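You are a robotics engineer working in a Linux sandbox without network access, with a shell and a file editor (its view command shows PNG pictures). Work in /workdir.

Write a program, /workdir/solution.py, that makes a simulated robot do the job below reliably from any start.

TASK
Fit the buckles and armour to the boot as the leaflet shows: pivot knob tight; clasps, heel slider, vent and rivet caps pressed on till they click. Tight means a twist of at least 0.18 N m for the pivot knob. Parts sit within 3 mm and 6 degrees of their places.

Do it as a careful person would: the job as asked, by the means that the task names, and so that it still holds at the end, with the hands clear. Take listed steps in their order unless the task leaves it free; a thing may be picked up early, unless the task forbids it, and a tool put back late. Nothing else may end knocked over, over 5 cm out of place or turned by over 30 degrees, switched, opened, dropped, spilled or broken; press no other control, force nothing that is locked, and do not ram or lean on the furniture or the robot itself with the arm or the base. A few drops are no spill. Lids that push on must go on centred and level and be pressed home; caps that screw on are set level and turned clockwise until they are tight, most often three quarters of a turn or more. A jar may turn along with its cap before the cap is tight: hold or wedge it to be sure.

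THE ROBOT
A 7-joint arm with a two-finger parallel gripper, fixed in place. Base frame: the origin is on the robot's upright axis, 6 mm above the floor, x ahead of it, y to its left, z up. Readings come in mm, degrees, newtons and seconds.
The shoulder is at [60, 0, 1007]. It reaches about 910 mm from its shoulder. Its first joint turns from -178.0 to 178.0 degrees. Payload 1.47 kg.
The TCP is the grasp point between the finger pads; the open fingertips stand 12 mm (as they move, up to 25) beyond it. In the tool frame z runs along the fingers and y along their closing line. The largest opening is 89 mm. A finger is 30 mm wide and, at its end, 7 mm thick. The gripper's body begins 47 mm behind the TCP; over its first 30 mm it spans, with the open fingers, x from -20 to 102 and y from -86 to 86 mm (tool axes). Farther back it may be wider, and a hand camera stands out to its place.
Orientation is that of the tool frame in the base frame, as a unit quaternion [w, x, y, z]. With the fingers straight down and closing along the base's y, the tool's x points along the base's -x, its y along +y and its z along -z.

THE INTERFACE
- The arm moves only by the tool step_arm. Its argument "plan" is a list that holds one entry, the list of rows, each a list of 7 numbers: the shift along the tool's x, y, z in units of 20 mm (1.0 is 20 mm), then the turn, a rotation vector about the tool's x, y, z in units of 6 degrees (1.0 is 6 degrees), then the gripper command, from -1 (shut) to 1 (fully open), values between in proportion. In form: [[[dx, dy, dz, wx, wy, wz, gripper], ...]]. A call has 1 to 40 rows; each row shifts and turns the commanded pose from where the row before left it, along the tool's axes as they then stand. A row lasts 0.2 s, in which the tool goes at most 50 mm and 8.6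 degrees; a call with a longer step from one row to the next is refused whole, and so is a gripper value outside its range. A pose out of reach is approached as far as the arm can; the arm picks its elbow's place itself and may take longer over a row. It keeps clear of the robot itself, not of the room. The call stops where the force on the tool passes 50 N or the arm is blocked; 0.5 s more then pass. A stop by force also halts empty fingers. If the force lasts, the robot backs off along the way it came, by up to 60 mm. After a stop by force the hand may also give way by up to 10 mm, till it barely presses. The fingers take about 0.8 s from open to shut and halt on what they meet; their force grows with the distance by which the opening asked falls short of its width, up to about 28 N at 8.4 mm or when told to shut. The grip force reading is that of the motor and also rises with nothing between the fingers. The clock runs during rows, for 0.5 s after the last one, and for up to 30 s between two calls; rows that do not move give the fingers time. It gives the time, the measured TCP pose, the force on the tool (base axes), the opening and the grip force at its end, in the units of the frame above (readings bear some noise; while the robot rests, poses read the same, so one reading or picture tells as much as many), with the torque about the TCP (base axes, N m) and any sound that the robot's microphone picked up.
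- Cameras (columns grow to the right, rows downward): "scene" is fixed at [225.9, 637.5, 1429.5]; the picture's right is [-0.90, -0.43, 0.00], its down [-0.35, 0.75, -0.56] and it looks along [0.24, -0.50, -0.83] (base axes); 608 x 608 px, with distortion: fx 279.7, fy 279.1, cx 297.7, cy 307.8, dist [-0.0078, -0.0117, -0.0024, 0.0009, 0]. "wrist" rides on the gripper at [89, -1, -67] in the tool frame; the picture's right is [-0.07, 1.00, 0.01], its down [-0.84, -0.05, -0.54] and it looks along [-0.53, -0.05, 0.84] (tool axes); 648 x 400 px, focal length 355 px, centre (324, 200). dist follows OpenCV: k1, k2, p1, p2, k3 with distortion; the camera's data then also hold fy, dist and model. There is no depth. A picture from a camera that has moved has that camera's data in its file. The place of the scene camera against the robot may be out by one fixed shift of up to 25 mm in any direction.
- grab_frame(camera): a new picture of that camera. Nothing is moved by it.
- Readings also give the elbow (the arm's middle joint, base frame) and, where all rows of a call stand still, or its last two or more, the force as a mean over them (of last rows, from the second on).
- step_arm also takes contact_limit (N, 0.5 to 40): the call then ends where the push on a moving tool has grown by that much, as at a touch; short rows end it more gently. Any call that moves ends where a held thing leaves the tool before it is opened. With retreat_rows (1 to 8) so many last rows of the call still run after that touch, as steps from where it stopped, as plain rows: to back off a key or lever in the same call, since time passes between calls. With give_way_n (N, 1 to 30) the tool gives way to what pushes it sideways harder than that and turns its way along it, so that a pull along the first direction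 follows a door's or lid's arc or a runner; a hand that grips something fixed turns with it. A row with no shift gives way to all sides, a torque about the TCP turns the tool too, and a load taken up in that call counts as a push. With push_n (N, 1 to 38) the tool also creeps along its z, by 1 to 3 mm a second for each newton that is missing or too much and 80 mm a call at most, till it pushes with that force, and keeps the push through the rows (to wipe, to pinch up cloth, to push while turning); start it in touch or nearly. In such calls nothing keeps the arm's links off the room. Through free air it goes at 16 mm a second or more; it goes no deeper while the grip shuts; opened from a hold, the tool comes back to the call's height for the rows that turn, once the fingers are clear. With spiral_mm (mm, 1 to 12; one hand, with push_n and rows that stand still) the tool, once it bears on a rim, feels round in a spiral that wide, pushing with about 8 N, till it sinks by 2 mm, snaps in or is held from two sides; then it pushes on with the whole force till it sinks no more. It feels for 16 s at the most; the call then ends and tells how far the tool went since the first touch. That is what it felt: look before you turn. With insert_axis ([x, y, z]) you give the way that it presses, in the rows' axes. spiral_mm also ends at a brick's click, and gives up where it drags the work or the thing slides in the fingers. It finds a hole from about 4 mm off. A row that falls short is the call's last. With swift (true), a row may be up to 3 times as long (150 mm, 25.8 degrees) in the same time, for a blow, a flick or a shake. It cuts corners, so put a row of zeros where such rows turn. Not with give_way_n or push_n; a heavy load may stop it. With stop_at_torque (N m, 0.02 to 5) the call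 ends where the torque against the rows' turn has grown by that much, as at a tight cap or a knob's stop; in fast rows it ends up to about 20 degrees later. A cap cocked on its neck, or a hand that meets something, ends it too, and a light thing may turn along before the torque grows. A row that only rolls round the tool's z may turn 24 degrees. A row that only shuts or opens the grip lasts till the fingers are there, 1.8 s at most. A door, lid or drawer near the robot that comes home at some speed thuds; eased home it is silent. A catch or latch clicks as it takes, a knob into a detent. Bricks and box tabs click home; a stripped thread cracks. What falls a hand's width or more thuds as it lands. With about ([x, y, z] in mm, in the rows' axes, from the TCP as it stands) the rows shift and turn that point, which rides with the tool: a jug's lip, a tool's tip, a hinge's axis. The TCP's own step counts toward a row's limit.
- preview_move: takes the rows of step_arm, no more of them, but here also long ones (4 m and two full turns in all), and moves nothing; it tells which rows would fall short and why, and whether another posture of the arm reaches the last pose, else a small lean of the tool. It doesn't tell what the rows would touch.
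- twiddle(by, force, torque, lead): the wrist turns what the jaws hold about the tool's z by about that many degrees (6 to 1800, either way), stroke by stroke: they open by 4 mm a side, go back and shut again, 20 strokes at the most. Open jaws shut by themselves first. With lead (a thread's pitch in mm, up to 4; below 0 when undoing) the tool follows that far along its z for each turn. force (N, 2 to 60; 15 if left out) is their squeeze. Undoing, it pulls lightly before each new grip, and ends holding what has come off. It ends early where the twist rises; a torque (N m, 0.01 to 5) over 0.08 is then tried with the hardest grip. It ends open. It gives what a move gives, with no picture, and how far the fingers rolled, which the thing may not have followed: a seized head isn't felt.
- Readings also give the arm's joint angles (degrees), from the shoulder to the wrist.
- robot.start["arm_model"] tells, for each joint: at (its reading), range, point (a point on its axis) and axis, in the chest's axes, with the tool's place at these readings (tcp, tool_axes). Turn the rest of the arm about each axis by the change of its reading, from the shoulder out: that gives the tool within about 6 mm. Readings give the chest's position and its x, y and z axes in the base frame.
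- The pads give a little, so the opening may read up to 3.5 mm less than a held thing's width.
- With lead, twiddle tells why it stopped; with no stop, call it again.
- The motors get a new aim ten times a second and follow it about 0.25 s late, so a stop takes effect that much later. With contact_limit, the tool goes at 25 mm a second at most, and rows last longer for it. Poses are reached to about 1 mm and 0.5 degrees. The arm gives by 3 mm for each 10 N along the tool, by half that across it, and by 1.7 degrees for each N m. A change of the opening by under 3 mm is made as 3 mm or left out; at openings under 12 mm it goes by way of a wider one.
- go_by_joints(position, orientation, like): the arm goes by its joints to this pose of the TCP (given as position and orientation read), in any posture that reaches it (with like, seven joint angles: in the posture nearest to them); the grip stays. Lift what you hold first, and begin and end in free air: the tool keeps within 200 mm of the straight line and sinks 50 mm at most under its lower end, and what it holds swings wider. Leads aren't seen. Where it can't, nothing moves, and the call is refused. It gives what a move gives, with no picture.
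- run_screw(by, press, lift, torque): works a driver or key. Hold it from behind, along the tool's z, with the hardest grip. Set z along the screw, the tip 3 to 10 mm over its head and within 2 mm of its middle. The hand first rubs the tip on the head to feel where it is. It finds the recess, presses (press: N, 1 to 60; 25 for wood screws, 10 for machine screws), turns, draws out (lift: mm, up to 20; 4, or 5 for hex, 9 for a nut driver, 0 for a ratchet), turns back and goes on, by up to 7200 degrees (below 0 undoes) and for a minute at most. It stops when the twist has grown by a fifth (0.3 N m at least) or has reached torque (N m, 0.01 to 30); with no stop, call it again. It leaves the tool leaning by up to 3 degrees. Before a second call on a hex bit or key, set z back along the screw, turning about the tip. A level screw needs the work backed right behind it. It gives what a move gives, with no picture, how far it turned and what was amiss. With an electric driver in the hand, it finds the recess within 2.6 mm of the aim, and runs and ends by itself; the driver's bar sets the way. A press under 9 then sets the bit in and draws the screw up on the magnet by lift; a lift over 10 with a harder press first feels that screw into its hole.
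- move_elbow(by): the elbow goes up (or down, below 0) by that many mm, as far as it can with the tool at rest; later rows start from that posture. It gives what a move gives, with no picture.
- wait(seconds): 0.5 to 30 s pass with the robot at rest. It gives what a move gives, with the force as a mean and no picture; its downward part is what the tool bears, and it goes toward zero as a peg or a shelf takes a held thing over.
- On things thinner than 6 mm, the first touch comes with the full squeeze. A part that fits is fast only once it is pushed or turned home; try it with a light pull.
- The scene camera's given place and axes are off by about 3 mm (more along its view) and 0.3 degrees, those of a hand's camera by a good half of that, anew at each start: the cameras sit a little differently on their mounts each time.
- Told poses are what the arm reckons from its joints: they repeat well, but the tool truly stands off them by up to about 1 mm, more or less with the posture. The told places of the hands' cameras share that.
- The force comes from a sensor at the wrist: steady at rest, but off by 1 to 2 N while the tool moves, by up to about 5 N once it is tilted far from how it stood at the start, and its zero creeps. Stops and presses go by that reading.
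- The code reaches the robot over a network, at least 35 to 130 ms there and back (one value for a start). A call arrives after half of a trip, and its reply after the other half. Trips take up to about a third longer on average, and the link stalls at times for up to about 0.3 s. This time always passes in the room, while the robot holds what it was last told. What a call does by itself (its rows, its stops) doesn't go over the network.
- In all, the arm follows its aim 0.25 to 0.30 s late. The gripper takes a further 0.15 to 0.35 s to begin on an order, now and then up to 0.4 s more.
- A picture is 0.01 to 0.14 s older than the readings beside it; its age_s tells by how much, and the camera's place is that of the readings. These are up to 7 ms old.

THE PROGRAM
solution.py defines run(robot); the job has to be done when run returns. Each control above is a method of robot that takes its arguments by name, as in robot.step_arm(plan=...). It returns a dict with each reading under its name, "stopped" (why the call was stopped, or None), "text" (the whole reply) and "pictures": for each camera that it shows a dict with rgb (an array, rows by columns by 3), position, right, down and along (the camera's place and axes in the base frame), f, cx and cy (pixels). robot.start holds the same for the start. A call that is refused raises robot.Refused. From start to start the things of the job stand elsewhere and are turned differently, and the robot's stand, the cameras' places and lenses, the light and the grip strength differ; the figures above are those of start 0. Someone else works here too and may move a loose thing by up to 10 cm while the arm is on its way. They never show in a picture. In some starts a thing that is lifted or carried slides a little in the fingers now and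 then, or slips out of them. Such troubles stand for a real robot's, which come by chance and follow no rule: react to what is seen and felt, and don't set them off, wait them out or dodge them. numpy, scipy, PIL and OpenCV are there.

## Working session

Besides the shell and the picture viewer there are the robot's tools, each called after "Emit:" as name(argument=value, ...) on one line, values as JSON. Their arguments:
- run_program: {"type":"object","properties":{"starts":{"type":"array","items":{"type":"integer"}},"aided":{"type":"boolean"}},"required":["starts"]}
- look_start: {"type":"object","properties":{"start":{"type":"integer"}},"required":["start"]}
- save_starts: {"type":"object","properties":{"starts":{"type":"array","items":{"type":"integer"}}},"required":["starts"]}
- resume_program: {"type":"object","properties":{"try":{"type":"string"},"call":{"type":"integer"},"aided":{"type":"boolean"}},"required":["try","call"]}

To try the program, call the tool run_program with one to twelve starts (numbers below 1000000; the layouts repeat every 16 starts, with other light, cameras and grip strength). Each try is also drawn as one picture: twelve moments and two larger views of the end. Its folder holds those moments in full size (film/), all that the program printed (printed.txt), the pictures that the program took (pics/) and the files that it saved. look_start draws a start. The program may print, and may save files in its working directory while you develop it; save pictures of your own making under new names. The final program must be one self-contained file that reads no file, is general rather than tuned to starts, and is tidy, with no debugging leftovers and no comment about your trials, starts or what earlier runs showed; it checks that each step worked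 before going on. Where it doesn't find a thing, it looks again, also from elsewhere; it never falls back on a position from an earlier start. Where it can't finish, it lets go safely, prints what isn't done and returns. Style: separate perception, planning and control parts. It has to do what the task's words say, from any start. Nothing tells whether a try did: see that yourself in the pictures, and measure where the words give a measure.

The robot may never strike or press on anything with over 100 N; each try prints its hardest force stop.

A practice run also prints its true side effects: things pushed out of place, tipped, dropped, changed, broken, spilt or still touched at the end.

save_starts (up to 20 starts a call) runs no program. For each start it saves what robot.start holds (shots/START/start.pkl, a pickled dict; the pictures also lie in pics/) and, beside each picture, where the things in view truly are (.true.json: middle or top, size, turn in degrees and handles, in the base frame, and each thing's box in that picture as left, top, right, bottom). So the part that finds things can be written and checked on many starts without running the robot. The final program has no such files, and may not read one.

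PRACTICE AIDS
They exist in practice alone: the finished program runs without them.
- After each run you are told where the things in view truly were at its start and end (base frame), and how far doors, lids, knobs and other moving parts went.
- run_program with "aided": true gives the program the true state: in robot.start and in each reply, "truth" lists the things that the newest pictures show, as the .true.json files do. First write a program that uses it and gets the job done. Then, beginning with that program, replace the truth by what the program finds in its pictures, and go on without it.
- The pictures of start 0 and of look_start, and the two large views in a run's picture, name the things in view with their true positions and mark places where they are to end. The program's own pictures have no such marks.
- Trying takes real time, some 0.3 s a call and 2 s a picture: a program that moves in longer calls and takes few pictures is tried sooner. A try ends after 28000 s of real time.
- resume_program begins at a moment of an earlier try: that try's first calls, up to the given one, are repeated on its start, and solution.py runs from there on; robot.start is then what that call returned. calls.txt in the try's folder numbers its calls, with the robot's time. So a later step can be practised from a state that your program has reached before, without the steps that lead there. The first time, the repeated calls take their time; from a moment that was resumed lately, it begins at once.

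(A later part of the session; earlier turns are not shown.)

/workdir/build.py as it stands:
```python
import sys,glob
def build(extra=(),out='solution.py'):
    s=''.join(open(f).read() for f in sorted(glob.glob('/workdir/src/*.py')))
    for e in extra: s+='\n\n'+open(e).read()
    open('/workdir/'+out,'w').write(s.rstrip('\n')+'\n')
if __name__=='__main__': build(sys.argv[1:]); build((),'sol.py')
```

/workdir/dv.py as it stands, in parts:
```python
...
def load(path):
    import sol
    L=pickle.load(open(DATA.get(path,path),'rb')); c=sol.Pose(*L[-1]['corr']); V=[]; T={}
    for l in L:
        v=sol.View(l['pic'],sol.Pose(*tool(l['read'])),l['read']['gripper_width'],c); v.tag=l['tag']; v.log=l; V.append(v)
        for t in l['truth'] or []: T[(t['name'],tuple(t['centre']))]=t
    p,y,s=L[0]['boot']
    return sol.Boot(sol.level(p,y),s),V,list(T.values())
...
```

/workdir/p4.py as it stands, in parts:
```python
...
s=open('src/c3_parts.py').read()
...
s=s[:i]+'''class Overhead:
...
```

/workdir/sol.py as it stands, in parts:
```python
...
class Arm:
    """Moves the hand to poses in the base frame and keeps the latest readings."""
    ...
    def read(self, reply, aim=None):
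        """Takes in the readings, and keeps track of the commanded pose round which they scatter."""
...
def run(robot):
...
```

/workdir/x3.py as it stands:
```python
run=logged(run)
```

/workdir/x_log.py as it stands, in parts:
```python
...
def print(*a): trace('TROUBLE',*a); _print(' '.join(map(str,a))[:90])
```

Emit:
run_program(starts=[11,12,13,14,15,0,1,2], aided=true)

```text
start 11: the program crashed; ended at 0 s after 1 calls; force stops 0; side effects: none; picture: runs/022_start11/film.png
truly, at the start (base frame, mm): ratchet strap middle [108.0, 518.0, 760.0], turned -37.0 degrees; buckle frame middle [206.0, 626.0, 751.0], turned -41.0 degrees; ratchet strap middle [150.0, 487.0, 760.0], turned -37.0 degrees; buckle frame middle [258.0, 592.0, 751.0], turned -64.0 degrees; ratchet strap middle [191.0, 456.0, 760.0], turned -37.0 degrees; buckle frame middle [292.0, 524.0, 751.0], turned -44.0 degrees; ankle pad middle [553.0, -21.0, 750.0], turned -27.0 degrees; ankle guard middle [635.0, 32.0, 750.0], turned -56.0 degrees; toe slider middle [702.0, -117.0, 751.0], turned -57.0 degrees; buckle clasp middle [236.0, 368.0, 754.0], turned -54.0 degrees; buckle clasp middle [333.0, 375.0, 754.0], turned -73.0 degrees; buckle clasp middle [423.0, 156.0, 754.0], turned -65.0 degrees; pivot knob middle [661.0, -48.0, 753.0], turned -61.0 degrees; heel slider middle [736.0, 164.0, 753.0], turned -78.0 degrees; air vent middle [638.0, 122.0, 752.0], turned -57.0 degrees; rivet cap middle [616.0, -96.0, 752.0], turned -63.0 degrees
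truly, at the end (base frame, mm): ratchet strap middle [108.0, 518.0, 760.0], turned -37.0 degrees; buckle frame middle [206.0, 626.0, 751.0], turned -41.0 degrees; ratchet strap middle [150.0, 487.0, 760.0], turned -37.0 degrees; buckle frame middle [258.0, 592.0, 751.0], turned -64.0 degrees; ratchet strap middle [191.0, 456.0, 760.0], turned -37.0 degrees; buckle frame middle [292.0, 524.0, 751.0], turned -44.0 degrees; ankle pad middle [553.0, -21.0, 750.0], turned -27.0 degrees; ankle guard middle [635.0, 32.0, 750.0], turned -56.0 degrees; toe slider middle [702.0, -117.0, 751.0], turned -57.0 degrees; buckle clasp middle [236.0, 368.0, 754.0], turned -54.0 degrees; buckle clasp middle [333.0, 375.0, 754.0], turned -73.0 degrees; buckle clasp middle [423.0, 156.0, 754.0], turned -65.0 degrees; pivot knob middle [661.0, -48.0, 753.0], turned -61.0 degrees; heel slider middle [736.0, 164.0, 753.0], turned -78.0 degrees; air vent middle [638.0, 122.0, 752.0], turned -57.0 degrees; rivet cap middle [616.0, -96.0, 752.0], turned -63.0 degrees
Traceback (most recent call last):
  File "solution.py", line 2028, in f
    try: run(Spy(robot))
         ~~~^^^^^^^^^^^^
  File "solution.py", line 1980, in run
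    arm = Arm(robot)
  File "solution.py", line 1433, in __init__
    self.told_mount = self.pose.inverse() @ self.look().told
                                            ~~~~~~~~~^^
  File "solution.py", line 1999, in _l
    y=self.robot.grab_frame(camera="wrist")
  File "solution.py", line 2019, in f
    if name=='grab_frame': trace('#%d pic %d'%(G['n'],len(LOG))); return y
                           ~~~~~^^^^^^^^^^^^^^^^^^^^^^^^^^^^^^^^
  File "solution.py", line 1997, in trace
    def trace(*a): print(*a,file=_f,flush=True)
                   ~~~~~^^^^^^^^^^^^^^^^^^^^^^^
TypeError: print() got an unexpected keyword argument 'file'

start 12: the program crashed; ended at 0 s after 1 calls; force stops 0; side effects: none; picture: runs/022_start12/film.png
truly, at the start (base frame, mm): ratchet strap middle [53.0, 563.0, 751.0], turned -14.0 degrees; buckle frame middle [727.0, 110.0, 742.0], turned 110.0 degrees; ratchet strap middle [103.0, 550.0, 751.0], turned -14.0 degrees; buckle frame middle [298.0, 417.0, 742.0], turned -170.0 degrees; ratchet strap middle [153.0, 538.0, 751.0], turned -14.0 degrees; buckle frame middle [196.0, 641.0, 742.0], turned -34.0 degrees; ankle pad middle [533.0, 115.0, 741.0], turned -33.0 degrees; ankle guard middle [627.0, 221.0, 741.0], turned -51.0 degrees; toe slider middle [79.0, 703.0, 742.0], turned 123.0 degrees; buckle clasp middle [120.0, 662.0, 745.0], turned 111.0 degrees; buckle clasp middle [196.0, 370.0, 745.0], turned -42.0 degrees; buckle clasp middle [655.0, 331.0, 745.0], turned -4.0 degrees; pivot knob middle [556.0, 62.0, 744.0], turned -55.0 degrees; heel slider middle [300.0, 336.0, 744.0], turned -39.0 degrees; air vent middle [621.0, 45.0, 743.0], turned 124.0 degrees; strap rest middle [103.0, 551.0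, 742.0], turned -14.0 degrees
truly, at the end (base frame, mm): ratchet strap middle [53.0, 563.0, 751.0], turned -14.0 degrees; buckle frame middle [727.0, 110.0, 742.0], turned 110.0 degrees; ratchet strap middle [103.0, 550.0, 751.0], turned -14.0 degrees; buckle frame middle [298.0, 417.0, 742.0], turned -170.0 degrees; ratchet strap middle [153.0, 538.0, 751.0], turned -14.0 degrees; buckle frame middle [196.0, 641.0, 742.0], turned -34.0 degrees; ankle pad middle [533.0, 115.0, 741.0], turned -33.0 degrees; ankle guard middle [627.0, 221.0, 741.0], turned -51.0 degrees; toe slider middle [79.0, 703.0, 742.0], turned 123.0 degrees; buckle clasp middle [120.0, 662.0, 745.0], turned 111.0 degrees; buckle clasp middle [196.0, 370.0, 745.0], turned -42.0 degrees; buckle clasp middle [655.0, 331.0, 745.0], turned -4.0 degrees; pivot knob middle [556.0, 62.0, 744.0], turned -55.0 degrees; heel slider middle [300.0, 336.0, 744.0], turned -39.0 degrees; air vent middle [621.0, 45.0, 743.0], turned 124.0 degrees; strap rest middle [103.0, 551.0, 742.0], turned -14.0 degrees
Traceback (most recent call last):
  File "solution.py", line 2028, in f
    try: run(Spy(robot))
         ~~~^^^^^^^^^^^^
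  File "solution.py", line 1980, in run
    arm = Arm(robot)
  File "solution.py", line 1433, in __init__
    self.told_mount = self.pose.inverse() @ self.look().told
                                            ~~~~~~~~~^^
  File "solution.py", line 1999, in _l
    y=self.robot.grab_frame(camera="wrist")
  File "solution.py", line 2019, in f
    if name=='grab_frame': trace('#%d pic %d'%(G['n'],len(LOG))); return y
                           ~~~~~^^^^^^^^^^^^^^^^^^^^^^^^^^^^^^^^
  File "solution.py", line 1997, in trace
    def trace(*a): print(*a,file=_f,flush=True)
                   ~~~~~^^^^^^^^^^^^^^^^^^^^^^^
TypeError: print() got an unexpected keyword argument 'file'

start 13: the program crashed; ended at 0 s after 1 calls; force stops 0; side effects: none; picture: runs/022_start13/film.png
truly, at the start (base frame, mm): ratchet strap middle [92.0, 541.0, 754.0], turned -23.0 degrees; buckle frame middle [152.0, 767.0, 744.0], turned -80.0 degrees; ratchet strap middle [137.0, 522.0, 754.0], turned -23.0 degrees; buckle frame middle [224.0, 704.0, 744.0], turned -74.0 degrees; ratchet strap middle [181.0, 503.0, 754.0], turned -23.0 degrees; buckle frame middle [315.0, 630.0, 744.0], turned -56.0 degrees; ankle pad middle [467.0, 24.0, 743.0], turned -66.0 degrees; ankle guard middle [582.0, 135.0, 743.0], turned -74.0 degrees; toe slider middle [659.0, -5.0, 744.0], turned -38.0 degrees; buckle clasp middle [309.0, 410.0, 747.0], turned -56.0 degrees; buckle clasp middle [269.0, 423.0, 747.0], turned -45.0 degrees; buckle clasp middle [342.0, 261.0, 747.0], turned -64.0 degrees; pivot knob middle [514.0, -21.0, 746.0], turned -73.0 degrees; heel slider middle [714.0, 184.0, 745.0], turned -93.0 degrees; air vent middle [774.0, 171.0, 745.0], turned -45.0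 degrees; rivet cap middle [623.0, 53.0, 744.0], turned -50.0 degrees
truly, at the end (base frame, mm): ratchet strap middle [92.0, 541.0, 754.0], turned -23.0 degrees; buckle frame middle [152.0, 767.0, 744.0], turned -80.0 degrees; ratchet strap middle [137.0, 522.0, 754.0], turned -23.0 degrees; buckle frame middle [224.0, 704.0, 744.0], turned -74.0 degrees; ratchet strap middle [181.0, 503.0, 754.0], turned -23.0 degrees; buckle frame middle [315.0, 630.0, 744.0], turned -56.0 degrees; ankle pad middle [467.0, 24.0, 743.0], turned -66.0 degrees; ankle guard middle [582.0, 135.0, 743.0], turned -74.0 degrees; toe slider middle [659.0, -5.0, 744.0], turned -38.0 degrees; buckle clasp middle [309.0, 410.0, 747.0], turned -56.0 degrees; buckle clasp middle [269.0, 423.0, 747.0], turned -45.0 degrees; buckle clasp middle [342.0, 261.0, 747.0], turned -64.0 degrees; pivot knob middle [514.0, -21.0, 746.0], turned -73.0 degrees; heel slider middle [714.0, 184.0, 745.0], turned -93.0 degrees; air vent middle [774.0, 171.0, 745.0], turned -45.0 degrees; rivet cap middle [623.0, 53.0, 744.0], turned -50.0 degrees
Traceback (most recent call last):
  File "solution.py", line 2028, in f
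    try: run(Spy(robot))
         ~~~^^^^^^^^^^^^
  File "solution.py", line 1980, in run
    arm = Arm(robot)
  File "solution.py", line 1433, in __init__
    self.told_mount = self.pose.inverse() @ self.look().told
                                            ~~~~~~~~~^^
  File "solution.py", line 1999, in _l
    y=self.robot.grab_frame(camera="wrist")
  File "solution.py", line 2019, in f
    if name=='grab_frame': trace('#%d pic %d'%(G['n'],len(LOG))); return y
                           ~~~~~^^^^^^^^^^^^^^^^^^^^^^^^^^^^^^^^
  File "solution.py", line 1997, in trace
    def trace(*a): print(*a,file=_f,flush=True)
                   ~~~~~^^^^^^^^^^^^^^^^^^^^^^^
TypeError: print() got an unexpected keyword argument 'file'

start 14: the program crashed; ended at 0 s after 1 calls; force stops 0; side effects: none; picture: runs/022_start14/film.png
truly, at the start (base frame, mm): ratchet strap middle [22.0, 575.0, 763.0], turned -7.0 degrees; buckle frame middle [115.0, 697.0, 753.0], turned 0.0 degrees; ratchet strap middle [69.0, 570.0, 763.0], turned -7.0 degrees; buckle frame middle [188.0, 515.0, 753.0], turned 3.0 degrees; ratchet strap middle [115.0, 564.0, 763.0], turned -7.0 degrees; buckle frame middle [162.0, 635.0, 753.0], turned -10.0 degrees; ankle pad middle [538.0, 133.0, 752.0], turned -2.0 degrees; ankle guard middle [580.0, 234.0, 752.0], turned -46.0 degrees; toe slider middle [692.0, 130.0, 753.0], turned -52.0 degrees; buckle clasp middle [175.0, 383.0, 756.0], turned -45.0 degrees; buckle clasp middle [284.0, 459.0, 756.0], turned -66.0 degrees; buckle clasp middle [325.0, 362.0, 756.0], turned -67.0 degrees; pivot knob middle [601.0, 95.0, 755.0], turned -39.0 degrees; heel slider middle [731.0, 306.0, 755.0], turned -7.0 degrees; air vent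 middle [775.0, 353.0, 754.0], turned -23.0 degrees; rivet cap middle [719.0, 71.0, 754.0], turned -9.0 degrees
truly, at the end (base frame, mm): ratchet strap middle [22.0, 575.0, 763.0], turned -7.0 degrees; buckle frame middle [115.0, 697.0, 753.0], turned 0.0 degrees; ratchet strap middle [69.0, 570.0, 763.0], turned -7.0 degrees; buckle frame middle [188.0, 515.0, 753.0], turned 3.0 degrees; ratchet strap middle [115.0, 564.0, 763.0], turned -7.0 degrees; buckle frame middle [162.0, 635.0, 753.0], turned -10.0 degrees; ankle pad middle [538.0, 133.0, 752.0], turned -2.0 degrees; ankle guard middle [580.0, 234.0, 752.0], turned -46.0 degrees; toe slider middle [692.0, 130.0, 753.0], turned -52.0 degrees; buckle clasp middle [175.0, 383.0, 756.0], turned -45.0 degrees; buckle clasp middle [284.0, 459.0, 756.0], turned -66.0 degrees; buckle clasp middle [325.0, 362.0, 756.0], turned -67.0 degrees; pivot knob middle [601.0, 95.0, 755.0], turned -39.0 degrees; heel slider middle [731.0, 306.0, 755.0], turned -7.0 degrees; air vent middle [775.0, 353.0, 754.0], turned -23.0 degrees; rivet cap middle [719.0, 71.0, 754.0], turned -9.0 degrees
Traceback (most recent call last):
  File "solution.py", line 2028, in f
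    try: run(Spy(robot))
         ~~~^^^^^^^^^^^^
  File "solution.py", line 1980, in run
    arm = Arm(robot)
  File "solution.py", line 1433, in __init__
    self.told_mount = self.pose.inverse() @ self.look().told
                                            ~~~~~~~~~^^
  File "solution.py", line 1999, in _l
    y=self.robot.grab_frame(camera="wrist")
  File "solution.py", line 2019, in f
    if name=='grab_frame': trace('#%d pic %d'%(G['n'],len(LOG))); return y
                           ~~~~~^^^^^^^^^^^^^^^^^^^^^^^^^^^^^^^^
  File "solution.py", line 1997, in trace
    def trace(*a): print(*a,file=_f,flush=True)
                   ~~~~~^^^^^^^^^^^^^^^^^^^^^^^
TypeError: print() got an unexpected keyword argument 'file'

start 15: the program crashed; ended at 0 s after 1 calls; force stops 0; side effects: none; picture: runs/022_start15/film.png
truly, at the start (base frame, mm): ratchet strap middle [119.0, 479.0, 750.0], turned -39.0 degrees; buckle frame middle [203.0, 621.0, 741.0], turned -53.0 degrees; ratchet strap middle [156.0, 449.0, 750.0], turned -39.0 degrees; buckle frame middle [256.0, 602.0, 741.0], turned -65.0 degrees; ratchet strap middle [194.0, 418.0, 750.0], turned -39.0 degrees; buckle frame middle [271.0, 550.0, 741.0], turned -46.0 degrees; ankle pad middle [523.0, 11.0, 740.0], turned -59.0 degrees; ankle guard middle [695.0, 45.0, 740.0], turned 25.0 degrees; toe slider middle [605.0, 66.0, 741.0], turned -92.0 degrees; buckle clasp middle [302.0, 379.0, 743.0], turned -63.0 degrees; buckle clasp middle [679.0, 188.0, 743.0], turned -52.0 degrees; buckle clasp middle [342.0, 349.0, 743.0], turned 124.0 degrees; pivot knob middle [572.0, -14.0, 742.0], turned -61.0 degrees; heel slider middle [409.0, 312.0, 742.0], turned 117.0 degrees;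 air vent middle [592.0, -106.0, 742.0], turned -180.0 degrees; strap rest middle [157.0, 449.0, 742.0], turned -39.0 degrees
truly, at the end (base frame, mm): ratchet strap middle [119.0, 479.0, 750.0], turned -39.0 degrees; buckle frame middle [203.0, 621.0, 741.0], turned -53.0 degrees; ratchet strap middle [156.0, 449.0, 750.0], turned -39.0 degrees; buckle frame middle [256.0, 602.0, 741.0], turned -65.0 degrees; ratchet strap middle [194.0, 418.0, 750.0], turned -39.0 degrees; buckle frame middle [271.0, 550.0, 741.0], turned -46.0 degrees; ankle pad middle [523.0, 11.0, 740.0], turned -59.0 degrees; ankle guard middle [695.0, 45.0, 740.0], turned 25.0 degrees; toe slider middle [605.0, 66.0, 741.0], turned -92.0 degrees; buckle clasp middle [302.0, 379.0, 743.0], turned -63.0 degrees; buckle clasp middle [679.0, 188.0, 743.0], turned -52.0 degrees; buckle clasp middle [342.0, 349.0, 743.0], turned 124.0 degrees; pivot knob middle [572.0, -14.0, 742.0], turned -61.0 degrees; heel slider middle [409.0, 312.0, 742.0], turned 117.0 degrees; air vent middle [592.0, -106.0, 742.0], turned -180.0 degrees; strap rest middle [157.0, 449.0, 742.0], turned -39.0 degrees
Traceback (most recent call last):
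  File "solution.py", line 2028, in f
    try: run(Spy(robot))
         ~~~^^^^^^^^^^^^
  File "solution.py", line 1980, in run
    arm = Arm(robot)
  File "solution.py", line 1433, in __init__
    self.told_mount = self.pose.inverse() @ self.look().told
                                            ~~~~~~~~~^^
  File "solution.py", line 1999, in _l
    y=self.robot.grab_frame(camera="wrist")
  File "solution.py", line 2019, in f
    if name=='grab_frame': trace('#%d pic %d'%(G['n'],len(LOG))); return y
                           ~~~~~^^^^^^^^^^^^^^^^^^^^^^^^^^^^^^^^
  File "solution.py", line 1997, in trace
    def trace(*a): print(*a,file=_f,flush=True)
                   ~~~~~^^^^^^^^^^^^^^^^^^^^^^^
TypeError: print() got an unexpected keyword argument 'file'

start 0: the program crashed; ended at 0 s after 1 calls; force stops 0; side effects: none; picture: runs/022_start0/film.png
truly, at the start (base frame, mm): ratchet strap middle [82.0, 511.0, 748.0], turned -14.0 degrees; buckle frame middle [691.0, -10.0, 740.0], turned -32.0 degrees; ratchet strap middle [132.0, 499.0, 748.0], turned -14.0 degrees; buckle frame middle [238.0, 607.0, 740.0], turned -50.0 degrees; ratchet strap middle [181.0, 486.0, 748.0], turned -14.0 degrees; buckle frame middle [278.0, 544.0, 740.0], turned -45.0 degrees; ankle pad middle [602.0, 40.0, 738.0], turned -40.0 degrees; ankle guard middle [628.0, 128.0, 739.0], turned -54.0 degrees; toe slider middle [165.0, 642.0, 740.0], turned -23.0 degrees; buckle clasp middle [199.0, 412.0, 742.0], turned -47.0 degrees; buckle clasp middle [294.0, 412.0, 742.0], turned -20.0 degrees; buckle clasp middle [707.0, 139.0, 742.0], turned -55.0 degrees; pivot knob middle [591.0, -80.0, 741.0], turned -60.0 degrees; heel slider middle [742.0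, 314.0, 741.0], turned -71.0 degrees; air vent middle [378.0, 228.0, 740.0], turned -76.0 degrees; rivet cap middle [572.0, -5.0, 740.0], turned -45.0 degrees
truly, at the end (base frame, mm): ratchet strap middle [82.0, 511.0, 748.0], turned -14.0 degrees; buckle frame middle [691.0, -10.0, 740.0], turned -32.0 degrees; ratchet strap middle [132.0, 499.0, 748.0], turned -14.0 degrees; buckle frame middle [238.0, 607.0, 740.0], turned -50.0 degrees; ratchet strap middle [181.0, 486.0, 748.0], turned -14.0 degrees; buckle frame middle [278.0, 544.0, 740.0], turned -45.0 degrees; ankle pad middle [602.0, 40.0, 738.0], turned -40.0 degrees; ankle guard middle [628.0, 128.0, 739.0], turned -54.0 degrees; toe slider middle [165.0, 642.0, 740.0], turned -23.0 degrees; buckle clasp middle [199.0, 412.0, 742.0], turned -47.0 degrees; buckle clasp middle [294.0, 412.0, 742.0], turned -20.0 degrees; buckle clasp middle [707.0, 139.0, 742.0], turned -55.0 degrees; pivot knob middle [591.0, -80.0, 741.0], turned -60.0 degrees; heel slider middle [742.0, 314.0, 741.0], turned -71.0 degrees; air vent middle [378.0, 228.0, 740.0], turned -76.0 degrees; rivet cap middle [572.0, -5.0, 740.0], turned -45.0 degrees
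Traceback (most recent call last):
  File "solution.py", line 2028, in f
    try: run(Spy(robot))
         ~~~^^^^^^^^^^^^
  File "solution.py", line 1980, in run
    arm = Arm(robot)
  File "solution.py", line 1433, in __init__
    self.told_mount = self.pose.inverse() @ self.look().told
                                            ~~~~~~~~~^^
  File "solution.py", line 1999, in _l
    y=self.robot.grab_frame(camera="wrist")
  File "solution.py", line 2019, in f
    if name=='grab_frame': trace('#%d pic %d'%(G['n'],len(LOG))); return y
                           ~~~~~^^^^^^^^^^^^^^^^^^^^^^^^^^^^^^^^
  File "solution.py", line 1997, in trace
    def trace(*a): print(*a,file=_f,flush=True)
                   ~~~~~^^^^^^^^^^^^^^^^^^^^^^^
TypeError: print() got an unexpected keyword argument 'file'

start 1: the program crashed; ended at 0 s after 1 calls; force stops 0; side effects: none; picture: runs/022_start1/film.png
truly, at the start (base frame, mm): ratchet strap middle [75.0, 532.0, 762.0], turned -36.0 degrees; buckle frame middle [160.0, 627.0, 753.0], turned -18.0 degrees; ratchet strap middle [113.0, 504.0, 762.0], turned -36.0 degrees; buckle frame middle [228.0, 671.0, 753.0], turned -69.0 degrees; ratchet strap middle [150.0, 477.0, 762.0], turned -36.0 degrees; buckle frame middle [757.0, -59.0, 753.0], turned -42.0 degrees; ankle pad middle [472.0, 24.0, 751.0], turned -56.0 degrees; ankle guard middle [646.0, 56.0, 752.0], turned -76.0 degrees; toe slider middle [248.0, 484.0, 753.0], turned -34.0 degrees; buckle clasp middle [169.0, 399.0, 755.0], turned -38.0 degrees; buckle clasp middle [286.0, 372.0, 755.0], turned -20.0 degrees; buckle clasp middle [809.0, 119.0, 755.0], turned -179.0 degrees; pivot knob middle [676.0, 196.0, 754.0], turned -31.0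 degrees; heel slider middle [582.0, 92.0, 754.0], turned 173.0 degrees; air vent middle [434.0, 242.0, 753.0], turned 174.0 degrees; rivet cap middle [544.0, -44.0, 753.0], turned -75.0 degrees
truly, at the end (base frame, mm): ratchet strap middle [75.0, 532.0, 762.0], turned -36.0 degrees; buckle frame middle [160.0, 627.0, 753.0], turned -18.0 degrees; ratchet strap middle [113.0, 504.0, 762.0], turned -36.0 degrees; buckle frame middle [228.0, 671.0, 753.0], turned -69.0 degrees; ratchet strap middle [150.0, 477.0, 762.0], turned -36.0 degrees; buckle frame middle [757.0, -59.0, 753.0], turned -42.0 degrees; ankle pad middle [472.0, 24.0, 751.0], turned -56.0 degrees; ankle guard middle [646.0, 56.0, 752.0], turned -76.0 degrees; toe slider middle [248.0, 484.0, 753.0], turned -34.0 degrees; buckle clasp middle [169.0, 399.0, 755.0], turned -38.0 degrees; buckle clasp middle [286.0, 372.0, 755.0], turned -20.0 degrees; buckle clasp middle [809.0, 119.0, 755.0], turned -179.0 degrees; pivot knob middle [676.0, 196.0, 754.0], turned -31.0 degrees; heel slider middle [582.0, 92.0, 754.0], turned 173.0 degrees; air vent middle [434.0, 242.0, 753.0], turned 174.0 degrees; rivet cap middle [544.0, -44.0, 753.0], turned -75.0 degrees
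Traceback (most recent call last):
  File "solution.py", line 2028, in f
    try: run(Spy(robot))
         ~~~^^^^^^^^^^^^
  File "solution.py", line 1980, in run
    arm = Arm(robot)
  File "solution.py", line 1433, in __init__
    self.told_mount = self.pose.inverse() @ self.look().told
                                            ~~~~~~~~~^^
  File "solution.py", line 1999, in _l
    y=self.robot.grab_frame(camera="wrist")
  File "solution.py", line 2019, in f
    if name=='grab_frame': trace('#%d pic %d'%(G['n'],len(LOG))); return y
                           ~~~~~^^^^^^^^^^^^^^^^^^^^^^^^^^^^^^^^
  File "solution.py", line 1997, in trace
    def trace(*a): print(*a,file=_f,flush=True)
                   ~~~~~^^^^^^^^^^^^^^^^^^^^^^^
TypeError: print() got an unexpected keyword argument 'file'

start 2: the program crashed; ended at 0 s after 1 calls; force stops 0; side effects: none; picture: runs/022_start2/film.png
truly, at the start (base frame, mm): ratchet strap middle [166.0, 543.0, 749.0], turned -59.0 degrees; buckle frame middle [678.0, 135.0, 740.0], turned -81.0 degrees; ratchet strap middle [190.0, 503.0, 749.0], turned -59.0 degrees; buckle frame middle [237.0, 613.0, 740.0], turned -30.0 degrees; ratchet strap middle [214.0, 463.0, 749.0], turned -59.0 degrees; buckle frame middle [280.0, 568.0, 740.0], turned -68.0 degrees; ankle pad middle [560.0, 60.0, 739.0], turned -37.0 degrees; ankle guard middle [665.0, 4.0, 739.0], turned 20.0 degrees; toe slider middle [745.0, -62.0, 740.0], turned -35.0 degrees; buckle clasp middle [385.0, 342.0, 742.0], turned -45.0 degrees; buckle clasp middle [313.0, 380.0, 742.0], turned -67.0 degrees; buckle clasp middle [442.0, 311.0, 742.0], turned -61.0 degrees; pivot knob middle [558.0, -62.0, 741.0], turned -36.0 degrees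; heel slider middle [372.0, 666.0, 741.0], turned -40.0 degrees; air vent middle [621.0, 87.0, 741.0], turned -1.0 degrees; rivet cap middle [611.0, -111.0, 740.0], turned -13.0 degrees
truly, at the end (base frame, mm): ratchet strap middle [166.0, 543.0, 749.0], turned -59.0 degrees; buckle frame middle [678.0, 135.0, 740.0], turned -81.0 degrees; ratchet strap middle [190.0, 503.0, 749.0], turned -59.0 degrees; buckle frame middle [237.0, 613.0, 740.0], turned -30.0 degrees; ratchet strap middle [214.0, 463.0, 749.0], turned -59.0 degrees; buckle frame middle [280.0, 568.0, 740.0], turned -68.0 degrees; ankle pad middle [560.0, 60.0, 739.0], turned -37.0 degrees; ankle guard middle [665.0, 4.0, 739.0], turned 20.0 degrees; toe slider middle [745.0, -62.0, 740.0], turned -35.0 degrees; buckle clasp middle [385.0, 342.0, 742.0], turned -45.0 degrees; buckle clasp middle [313.0, 380.0, 742.0], turned -67.0 degrees; buckle clasp middle [442.0, 311.0, 742.0], turned -61.0 degrees; pivot knob middle [558.0, -62.0, 741.0], turned -36.0 degrees; heel slider middle [372.0, 666.0, 741.0], turned -40.0 degrees; air vent middle [621.0, 87.0, 741.0], turned -1.0 degrees; rivet cap middle [611.0, -111.0, 740.0], turned -13.0 degrees
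Traceback (most recent call last):
  File "solution.py", line 2028, in f
    try: run(Spy(robot))
         ~~~^^^^^^^^^^^^
  File "solution.py", line 1980, in run
    arm = Arm(robot)
  File "solution.py", line 1433, in __init__
    self.told_mount = self.pose.inverse() @ self.look().told
                                            ~~~~~~~~~^^
  File "solution.py", line 1999, in _l
    y=self.robot.grab_frame(camera="wrist")
  File "solution.py", line 2019, in f
    if name=='grab_frame': trace('#%d pic %d'%(G['n'],len(LOG))); return y
                           ~~~~~^^^^^^^^^^^^^^^^^^^^^^^^^^^^^^^^
  File "solution.py", line 1997, in trace
    def trace(*a): print(*a,file=_f,flush=True)
                   ~~~~~^^^^^^^^^^^^^^^^^^^^^^^
TypeError: print() got an unexpected keyword argument 'file'
```

```bash
cd /workdir && sed -i 's/^def trace(\*a): print(/def trace(*a): _print(/' x_log.py && cat > smoke.py <<'EOF'
import pickle,os,numpy as np
L=pickle.load(open('/workdir/runs/020_start5/log.pkl','rb'))[:30]
os.chdir('/tmp'); import sys; sys.path.insert(0,'/workdir'); import solution as S
class R:
    class Refused(Exception): pass
    i=0; start=L[0]['read']
    def grab_frame(s,camera):
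        if camera=='scene': return {'pictures':pickle.load(open('/workdir/shots/5/start.pkl','rb'))['pictures']}
        l=L[s.i]; s.i+=1; return dict(l['read'],pictures={'wrist':l['pic']},truth=l['truth'],text='')
r=R()
def nxt(self,*a,**k):
    if r.i>25: print('ok'); os._exit(0)
    self.read(L[r.i]['read'])
S.Arm.follow=S.Arm.go_elbow_up=nxt; S.Arm.push=lambda *a,**k:None
S.run(r)
EOF
python3 build.py x_log.py x3.py && python3 -u smoke.py; cut -c1-200 /tmp/trace.txt | grep -v '^#'; python3 -m pyflakes sol.py 2>&1 | head
```

```text
ratchet strap: it has shifted in the fingers
ok
boot [541.06 344.7  749.73] -44.02 1.0296 [ 1.44 -0.8  -0.88] [-0.    0.07  0.1 ]
survey 2665 [strap 0.92 t0 [-429, -111, 15] T d0.6 t0] [strap 0.92 t0 [-521, -136, 15] T d0.6 t0] [strap 0.91 t0 [-475, -124, 15] T d0.1 t0] [strap 0.44 t0 [-416, -91, 15]] [frame 0.94 t0 [275, 11, 5]
===== ratchet strap
near 0.77 [ 0.22 -0.06  0.  ] [strap 0.77 t0 [-429, -111, 15] T d0.4 t0]
grip -0.03 28.1 tips 156.9
hover 0.03 [-82.06  -0.   181.7 ] -6.81 T none
TROUBLE ratchet strap: it has shifted in the fingers
python3.13: No module named pyflakes
```

Emit:
run_program(starts=[11,12,13,14,15,0], aided=true)

```text
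start 11: the program ran to its end; ended at 2621 s after 1217 calls; force stops 0; side effects: boot toe on the floor; picture: runs/023_start11/film.png
truly, at the start (base frame, mm): ratchet strap middle [108.0, 518.0, 760.0], turned -37.0 degrees; buckle frame middle [206.0, 626.0, 751.0], turned -41.0 degrees; ratchet strap middle [150.0, 487.0, 760.0], turned -37.0 degrees; buckle frame middle [258.0, 592.0, 751.0], turned -64.0 degrees; ratchet strap middle [191.0, 456.0, 760.0], turned -37.0 degrees; buckle frame middle [292.0, 524.0, 751.0], turned -44.0 degrees; ankle pad middle [553.0, -21.0, 750.0], turned -27.0 degrees; ankle guard middle [635.0, 32.0, 750.0], turned -56.0 degrees; toe slider middle [702.0, -117.0, 751.0], turned -57.0 degrees; buckle clasp middle [236.0, 368.0, 754.0], turned -54.0 degrees; buckle clasp middle [333.0, 375.0, 754.0], turned -73.0 degrees; buckle clasp middle [423.0, 156.0, 754.0], turned -65.0 degrees; pivot knob middle [661.0, -48.0, 753.0], turned -61.0 degrees; heel slider middle [736.0, 164.0, 753.0], turned -78.0 degrees; air vent middle [638.0, 122.0, 752.0], turned -57.0 degrees; rivet cap middle [616.0, -96.0, 752.0], turned -63.0 degrees
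truly, at the end (base frame, mm): ratchet strap middle [439.0, 368.0, 881.0], turned -49.0 degrees; buckle frame middle [518.0, 360.0, 890.0], turned -50.0 degrees; ratchet strap middle [401.0, 412.0, 881.0], turned -50.0 degrees; buckle frame middle [444.0, 448.0, 890.0], turned -50.0 degrees; ratchet strap middle [475.0, 325.0, 881.0], turned -50.0 degrees; buckle frame middle [481.0, 404.0, 890.0], turned 130.0 degrees; ankle pad middle [573.0, 248.0, 882.0], turned -95.0 degrees; ankle guard middle [563.0, 260.0, 892.0], turned -50.0 degrees; buckle clasp middle [444.0, 448.0, 898.0], turned 130.0 degrees; buckle clasp middle [518.0, 360.0, 898.0], turned 130.0 degrees; buckle clasp middle [481.0, 404.0, 898.0], turned 130.0 degrees; pivot knob middle [573.0, 248.0, 904.0], turned -88.0 degrees; heel slider middle [644.0, 214.0, 886.0], turned -50.0 degrees; air vent middle [562.0, 154.0, 885.0], turned -50.0 degrees; rivet cap middle [616.0, -96.0, 752.0], turned -63.0 degrees; rivet cap middle [769.0, 11.0, 752.0], turned -60.0 degrees
ratchet strap: it does not go over its pins
ratchet strap: it does not go over its pins
buckle frame: it slipped out of the fingers
buckle frame: it is no longer where it was
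buckle clasp: it is no longer where it was
ankle pad: it is not home on its seat
ankle pad: it is not home on its seat
ankle pad: it slipped out of the fingers
ankle pad: it is not home on its seat
toe slider: it slipped out of the fingers
Stopped, as no toe slider was found. Not fitted: toe slider, rivet cap, rivet cap.

start 12: the program ran to its end; ended at 926 s after 437 calls; force stops 0; side effects: none; picture: runs/023_start12/film.png
truly, at the start (base frame, mm): ratchet strap middle [53.0, 563.0, 751.0], turned -14.0 degrees; buckle frame middle [727.0, 110.0, 742.0], turned 110.0 degrees; ratchet strap middle [103.0, 550.0, 751.0], turned -14.0 degrees; buckle frame middle [298.0, 417.0, 742.0], turned -170.0 degrees; ratchet strap middle [153.0, 538.0, 751.0], turned -14.0 degrees; buckle frame middle [196.0, 641.0, 742.0], turned -34.0 degrees; ankle pad middle [533.0, 115.0, 741.0], turned -33.0 degrees; ankle guard middle [627.0, 221.0, 741.0], turned -51.0 degrees; toe slider middle [79.0, 703.0, 742.0], turned 123.0 degrees; buckle clasp middle [120.0, 662.0, 745.0], turned 111.0 degrees; buckle clasp middle [196.0, 370.0, 745.0], turned -42.0 degrees; buckle clasp middle [655.0, 331.0, 745.0], turned -4.0 degrees; pivot knob middle [556.0, 62.0, 744.0], turned -55.0 degrees; heel slider middle [300.0, 336.0, 744.0], turned -39.0 degrees; air vent middle [621.0, 45.0, 743.0], turned 124.0 degrees; strap rest middle [103.0, 551.0, 742.0], turned -14.0 degrees
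truly, at the end (base frame, mm): ratchet strap middle [348.0, 481.0, 865.0], turned -39.0 degrees; buckle frame middle [381.0, 523.0, 873.0], turned 142.0 degrees; ratchet strap middle [306.0, 516.0, 865.0], turned -39.0 degrees; buckle frame middle [339.0, 557.0, 873.0], turned 142.0 degrees; ratchet strap middle [391.0, 448.0, 865.0], turned -38.0 degrees; buckle frame middle [424.0, 489.0, 873.0], turned 142.0 degrees; ankle pad middle [497.0, 395.0, 867.0], turned -12.0 degrees; ankle guard middle [484.0, 405.0, 875.0], turned -39.0 degrees; toe slider middle [79.0, 703.0, 742.0], turned 123.0 degrees; buckle clasp middle [339.0, 557.0, 881.0], turned 142.0 degrees; buckle clasp middle [381.0, 523.0, 881.0], turned -38.0 degrees; buckle clasp middle [424.0, 489.0, 881.0], turned -38.0 degrees; pivot knob middle [496.0, 395.0, 887.0], turned -32.0 degrees; heel slider middle [568.0, 377.0, 870.0], turned 141.0 degrees; air vent middle [503.0, 305.0, 869.0], turned 141.0 degrees; leaflet middle [405.0, 751.0, 872.0], turned -53.0 degrees
toe slider: the arm fell short
toe slider: the arm fell short
toe slider: the arm fell short
toe slider: the arm fell short
toe slider: the arm fell short
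toe slider: the arm fell short
toe slider: the arm fell short
toe slider: the arm fell short
Stopped, as the toe slider would not go on. Not fitted: toe slider, rivet cap, rivet cap.

start 13: the program ran to its end; ended at 1263 s after 713 calls; force stops 0; side effects: none; picture: runs/023_start13/film.png
truly, at the start (base frame, mm): ratchet strap middle [92.0, 541.0, 754.0], turned -23.0 degrees; buckle frame middle [152.0, 767.0, 744.0], turned -80.0 degrees; ratchet strap middle [137.0, 522.0, 754.0], turned -23.0 degrees; buckle frame middle [224.0, 704.0, 744.0], turned -74.0 degrees; ratchet strap middle [181.0, 503.0, 754.0], turned -23.0 degrees; buckle frame middle [315.0, 630.0, 744.0], turned -56.0 degrees; ankle pad middle [467.0, 24.0, 743.0], turned -66.0 degrees; ankle guard middle [582.0, 135.0, 743.0], turned -74.0 degrees; toe slider middle [659.0, -5.0, 744.0], turned -38.0 degrees; buckle clasp middle [309.0, 410.0, 747.0], turned -56.0 degrees; buckle clasp middle [269.0, 423.0, 747.0], turned -45.0 degrees; buckle clasp middle [342.0, 261.0, 747.0], turned -64.0 degrees; pivot knob middle [514.0, -21.0, 746.0], turned -73.0 degrees; heel slider middle [714.0, 184.0, 745.0], turned -93.0 degrees; air vent middle [774.0, 171.0, 745.0], turned -45.0 degrees; rivet cap middle [623.0, 53.0, 744.0], turned -50.0 degrees
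truly, at the end (base frame, mm): ratchet strap middle [383.0, 438.0, 864.0], turned -51.0 degrees; buckle frame middle [423.0, 471.0, 872.0], turned -51.0 degrees; ratchet strap middle [416.0, 397.0, 864.0], turned -51.0 degrees; buckle frame middle [390.0, 512.0, 872.0], turned -51.0 degrees; ratchet strap middle [350.0, 480.0, 864.0], turned -51.0 degrees; buckle frame middle [456.0, 429.0, 872.0], turned -51.0 degrees; ankle pad middle [281.0, 325.0, 743.0], turned -151.0 degrees; toe slider middle [659.0, -5.0, 744.0], turned -38.0 degrees; buckle clasp middle [456.0, 429.0, 880.0], turned 129.0 degrees; buckle clasp middle [390.0, 512.0, 880.0], turned 129.0 degrees; buckle clasp middle [423.0, 471.0, 880.0], turned 129.0 degrees; heel slider middle [714.0, 184.0, 745.0], turned -93.0 degrees; air vent middle [774.0, 171.0, 745.0], turned -45.0 degrees; strap rest middle [137.0, 522.0, 745.0], turned -23.0 degrees; leaflet middle [534.0, 670.0, 868.0], turned -35.0 degrees
buckle clasp: it slipped out of the fingers
ankle pad: it is not home on its seat
ankle pad: it is not home on its seat
ankle pad: it slipped out of the fingers
ankle pad: it is not home on its seat
ankle pad: it slipped out of the fingers
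ankle pad: it slipped out of the fingers
ankle pad: it slipped out of the fingers
ankle pad: it slipped out of the fingers
Stopped, as the ankle pad would not go on. Not fitted: ankle pad, ankle guard, pivot knob,
withdrawing: it slipped out of the fingers

start 14: the program ran to its end; ended at 1155 s after 565 calls; force stops 0; side effects: none; picture: runs/023_start14/film.png
truly, at the start (base frame, mm): ratchet strap middle [22.0, 575.0, 763.0], turned -7.0 degrees; buckle frame middle [115.0, 697.0, 753.0], turned 0.0 degrees; ratchet strap middle [69.0, 570.0, 763.0], turned -7.0 degrees; buckle frame middle [188.0, 515.0, 753.0], turned 3.0 degrees; ratchet strap middle [115.0, 564.0, 763.0], turned -7.0 degrees; buckle frame middle [162.0, 635.0, 753.0], turned -10.0 degrees; ankle pad middle [538.0, 133.0, 752.0], turned -2.0 degrees; ankle guard middle [580.0, 234.0, 752.0], turned -46.0 degrees; toe slider middle [692.0, 130.0, 753.0], turned -52.0 degrees; buckle clasp middle [175.0, 383.0, 756.0], turned -45.0 degrees; buckle clasp middle [284.0, 459.0, 756.0], turned -66.0 degrees; buckle clasp middle [325.0, 362.0, 756.0], turned -67.0 degrees; pivot knob middle [601.0, 95.0, 755.0], turned -39.0 degrees; heel slider middle [731.0, 306.0, 755.0], turned -7.0 degrees; air vent middle [775.0, 353.0, 754.0], turned -23.0 degrees; rivet cap middle [719.0, 71.0, 754.0], turned -9.0 degrees
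truly, at the end (base frame, mm): ratchet strap middle [339.0, 488.0, 870.0], turned -41.0 degrees; buckle frame middle [449.0, 458.0, 877.0], turned -41.0 degrees; ratchet strap middle [416.0, 420.0, 870.0], turned -40.0 degrees; buckle frame middle [410.0, 492.0, 877.0], turned -41.0 degrees; ratchet strap middle [377.0, 454.0, 870.0], turned -41.0 degrees; buckle frame middle [371.0, 526.0, 877.0], turned -41.0 degrees; ankle pad middle [513.0, 366.0, 871.0], turned -25.0 degrees; ankle guard middle [502.0, 375.0, 879.0], turned -41.0 degrees; toe slider middle [472.0, 219.0, 872.0], turned -41.0 degrees; buckle clasp middle [449.0, 458.0, 885.0], turned -41.0 degrees; buckle clasp middle [371.0, 526.0, 885.0], turned 139.0 degrees; buckle clasp middle [410.0, 492.0, 885.0], turned -41.0 degrees; heel slider middle [581.0, 346.0, 874.0], turned -42.0 degrees; air vent middle [516.0, 281.0, 873.0], turned -41.0 degrees; rivet cap middle [484.0, 234.0, 884.0], turned 23.0 degrees; rivet cap middle [459.0, 205.0, 884.0], turned -60.0 degrees
buckle frame: it is no longer where it was
All parts are fitted.

start 15: the program ran to its end; ended at 1172 s after 560 calls; force stops 0; side effects: none; picture: runs/023_start15/film.png
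truly, at the start (base frame, mm): ratchet strap middle [119.0, 479.0, 750.0], turned -39.0 degrees; buckle frame middle [203.0, 621.0, 741.0], turned -53.0 degrees; ratchet strap middle [156.0, 449.0, 750.0], turned -39.0 degrees; buckle frame middle [256.0, 602.0, 741.0], turned -65.0 degrees; ratchet strap middle [194.0, 418.0, 750.0], turned -39.0 degrees; buckle frame middle [271.0, 550.0, 741.0], turned -46.0 degrees; ankle pad middle [523.0, 11.0, 740.0], turned -59.0 degrees; ankle guard middle [695.0, 45.0, 740.0], turned 25.0 degrees; toe slider middle [605.0, 66.0, 741.0], turned -92.0 degrees; buckle clasp middle [302.0, 379.0, 743.0], turned -63.0 degrees; buckle clasp middle [679.0, 188.0, 743.0], turned -52.0 degrees; buckle clasp middle [342.0, 349.0, 743.0], turned 124.0 degrees; pivot knob middle [572.0, -14.0, 742.0], turned -61.0 degrees; heel slider middle [409.0, 312.0, 742.0], turned 117.0 degrees; air vent middle [592.0, -106.0, 742.0], turned -180.0 degrees; strap rest middle [157.0, 449.0, 742.0], turned -39.0 degrees
truly, at the end (base frame, mm): ratchet strap middle [393.0, 431.0, 854.0], turned -49.0 degrees; buckle frame middle [496.0, 387.0, 861.0], turned -49.0 degrees; ratchet strap middle [459.0, 356.0, 854.0], turned -49.0 degrees; buckle frame middle [430.0, 463.0, 861.0], turned -49.0 degrees; ratchet strap middle [426.0, 393.0, 854.0], turned -49.0 degrees; buckle frame middle [463.0, 425.0, 861.0], turned -49.0 degrees; ankle pad middle [546.0, 291.0, 855.0], turned -78.0 degrees; ankle guard middle [536.0, 302.0, 863.0], turned -50.0 degrees; toe slider middle [486.0, 155.0, 856.0], turned -49.0 degrees; buckle clasp middle [430.0, 463.0, 868.0], turned 131.0 degrees; buckle clasp middle [495.0, 388.0, 868.0], turned -49.0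 degrees; buckle clasp middle [463.0, 425.0, 868.0], turned -49.0 degrees; pivot knob middle [545.0, 291.0, 874.0], turned -24.0 degrees; heel slider middle [607.0, 263.0, 858.0], turned 131.0 degrees; air vent middle [537.0, 209.0, 857.0], turned -49.0 degrees; rivet cap middle [472.0, 143.0, 867.0], turned 7.0 degrees
buckle clasp: it has shifted in the fingers
All parts are fitted.

start 0: the program ran to its end; ended at 1052 s after 512 calls; force stops 0; side effects: none; picture: runs/023_start0/film.png
truly, at the start (base frame, mm): ratchet strap middle [82.0, 511.0, 748.0], turned -14.0 degrees; buckle frame middle [691.0, -10.0, 740.0], turned -32.0 degrees; ratchet strap middle [132.0, 499.0, 748.0], turned -14.0 degrees; buckle frame middle [238.0, 607.0, 740.0], turned -50.0 degrees; ratchet strap middle [181.0, 486.0, 748.0], turned -14.0 degrees; buckle frame middle [278.0, 544.0, 740.0], turned -45.0 degrees; ankle pad middle [602.0, 40.0, 738.0], turned -40.0 degrees; ankle guard middle [628.0, 128.0, 739.0], turned -54.0 degrees; toe slider middle [165.0, 642.0, 740.0], turned -23.0 degrees; buckle clasp middle [199.0, 412.0, 742.0], turned -47.0 degrees; buckle clasp middle [294.0, 412.0, 742.0], turned -20.0 degrees; buckle clasp middle [707.0, 139.0, 742.0], turned -55.0 degrees; pivot knob middle [591.0, -80.0, 741.0], turned -60.0 degrees; heel slider middle [742.0, 314.0, 741.0], turned -71.0 degrees; air vent middle [378.0, 228.0, 740.0], turned -76.0 degrees; rivet cap middle [572.0, -5.0, 740.0], turned -45.0 degrees
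truly, at the end (base frame, mm): ratchet strap middle [409.0, 405.0, 855.0], turned -47.0 degrees; buckle frame middle [481.0, 402.0, 863.0], turned -46.0 degrees; ratchet strap middle [445.0, 368.0, 855.0], turned -47.0 degrees; buckle frame middle [410.0, 476.0, 863.0], turned 133.0 degrees; ratchet strap middle [374.0, 442.0, 855.0], turned -46.0 degrees; buckle frame middle [445.0, 439.0, 863.0], turned 134.0 degrees; ankle pad middle [537.0, 305.0, 857.0], turned -71.0 degrees; ankle guard middle [527.0, 315.0, 865.0], turned -46.0 degrees; toe slider middle [482.0, 162.0, 858.0], turned -46.0 degrees; buckle clasp middle [410.0, 476.0, 871.0], turned -46.0 degrees; buckle clasp middle [446.0, 439.0, 871.0], turned -46.0 degrees; buckle clasp middle [481.0, 402.0, 871.0], turned -46.0 degrees; pivot knob middle [536.0, 305.0, 876.0], turned 119.0 degrees; heel slider middle [602.0, 278.0, 860.0], turned -46.0 degrees; air vent middle [532.0, 220.0, 859.0], turned 134.0 degrees; rivet cap middle [468.0, 149.0, 869.0], turned -31.0 degrees
All parts are fitted.
```

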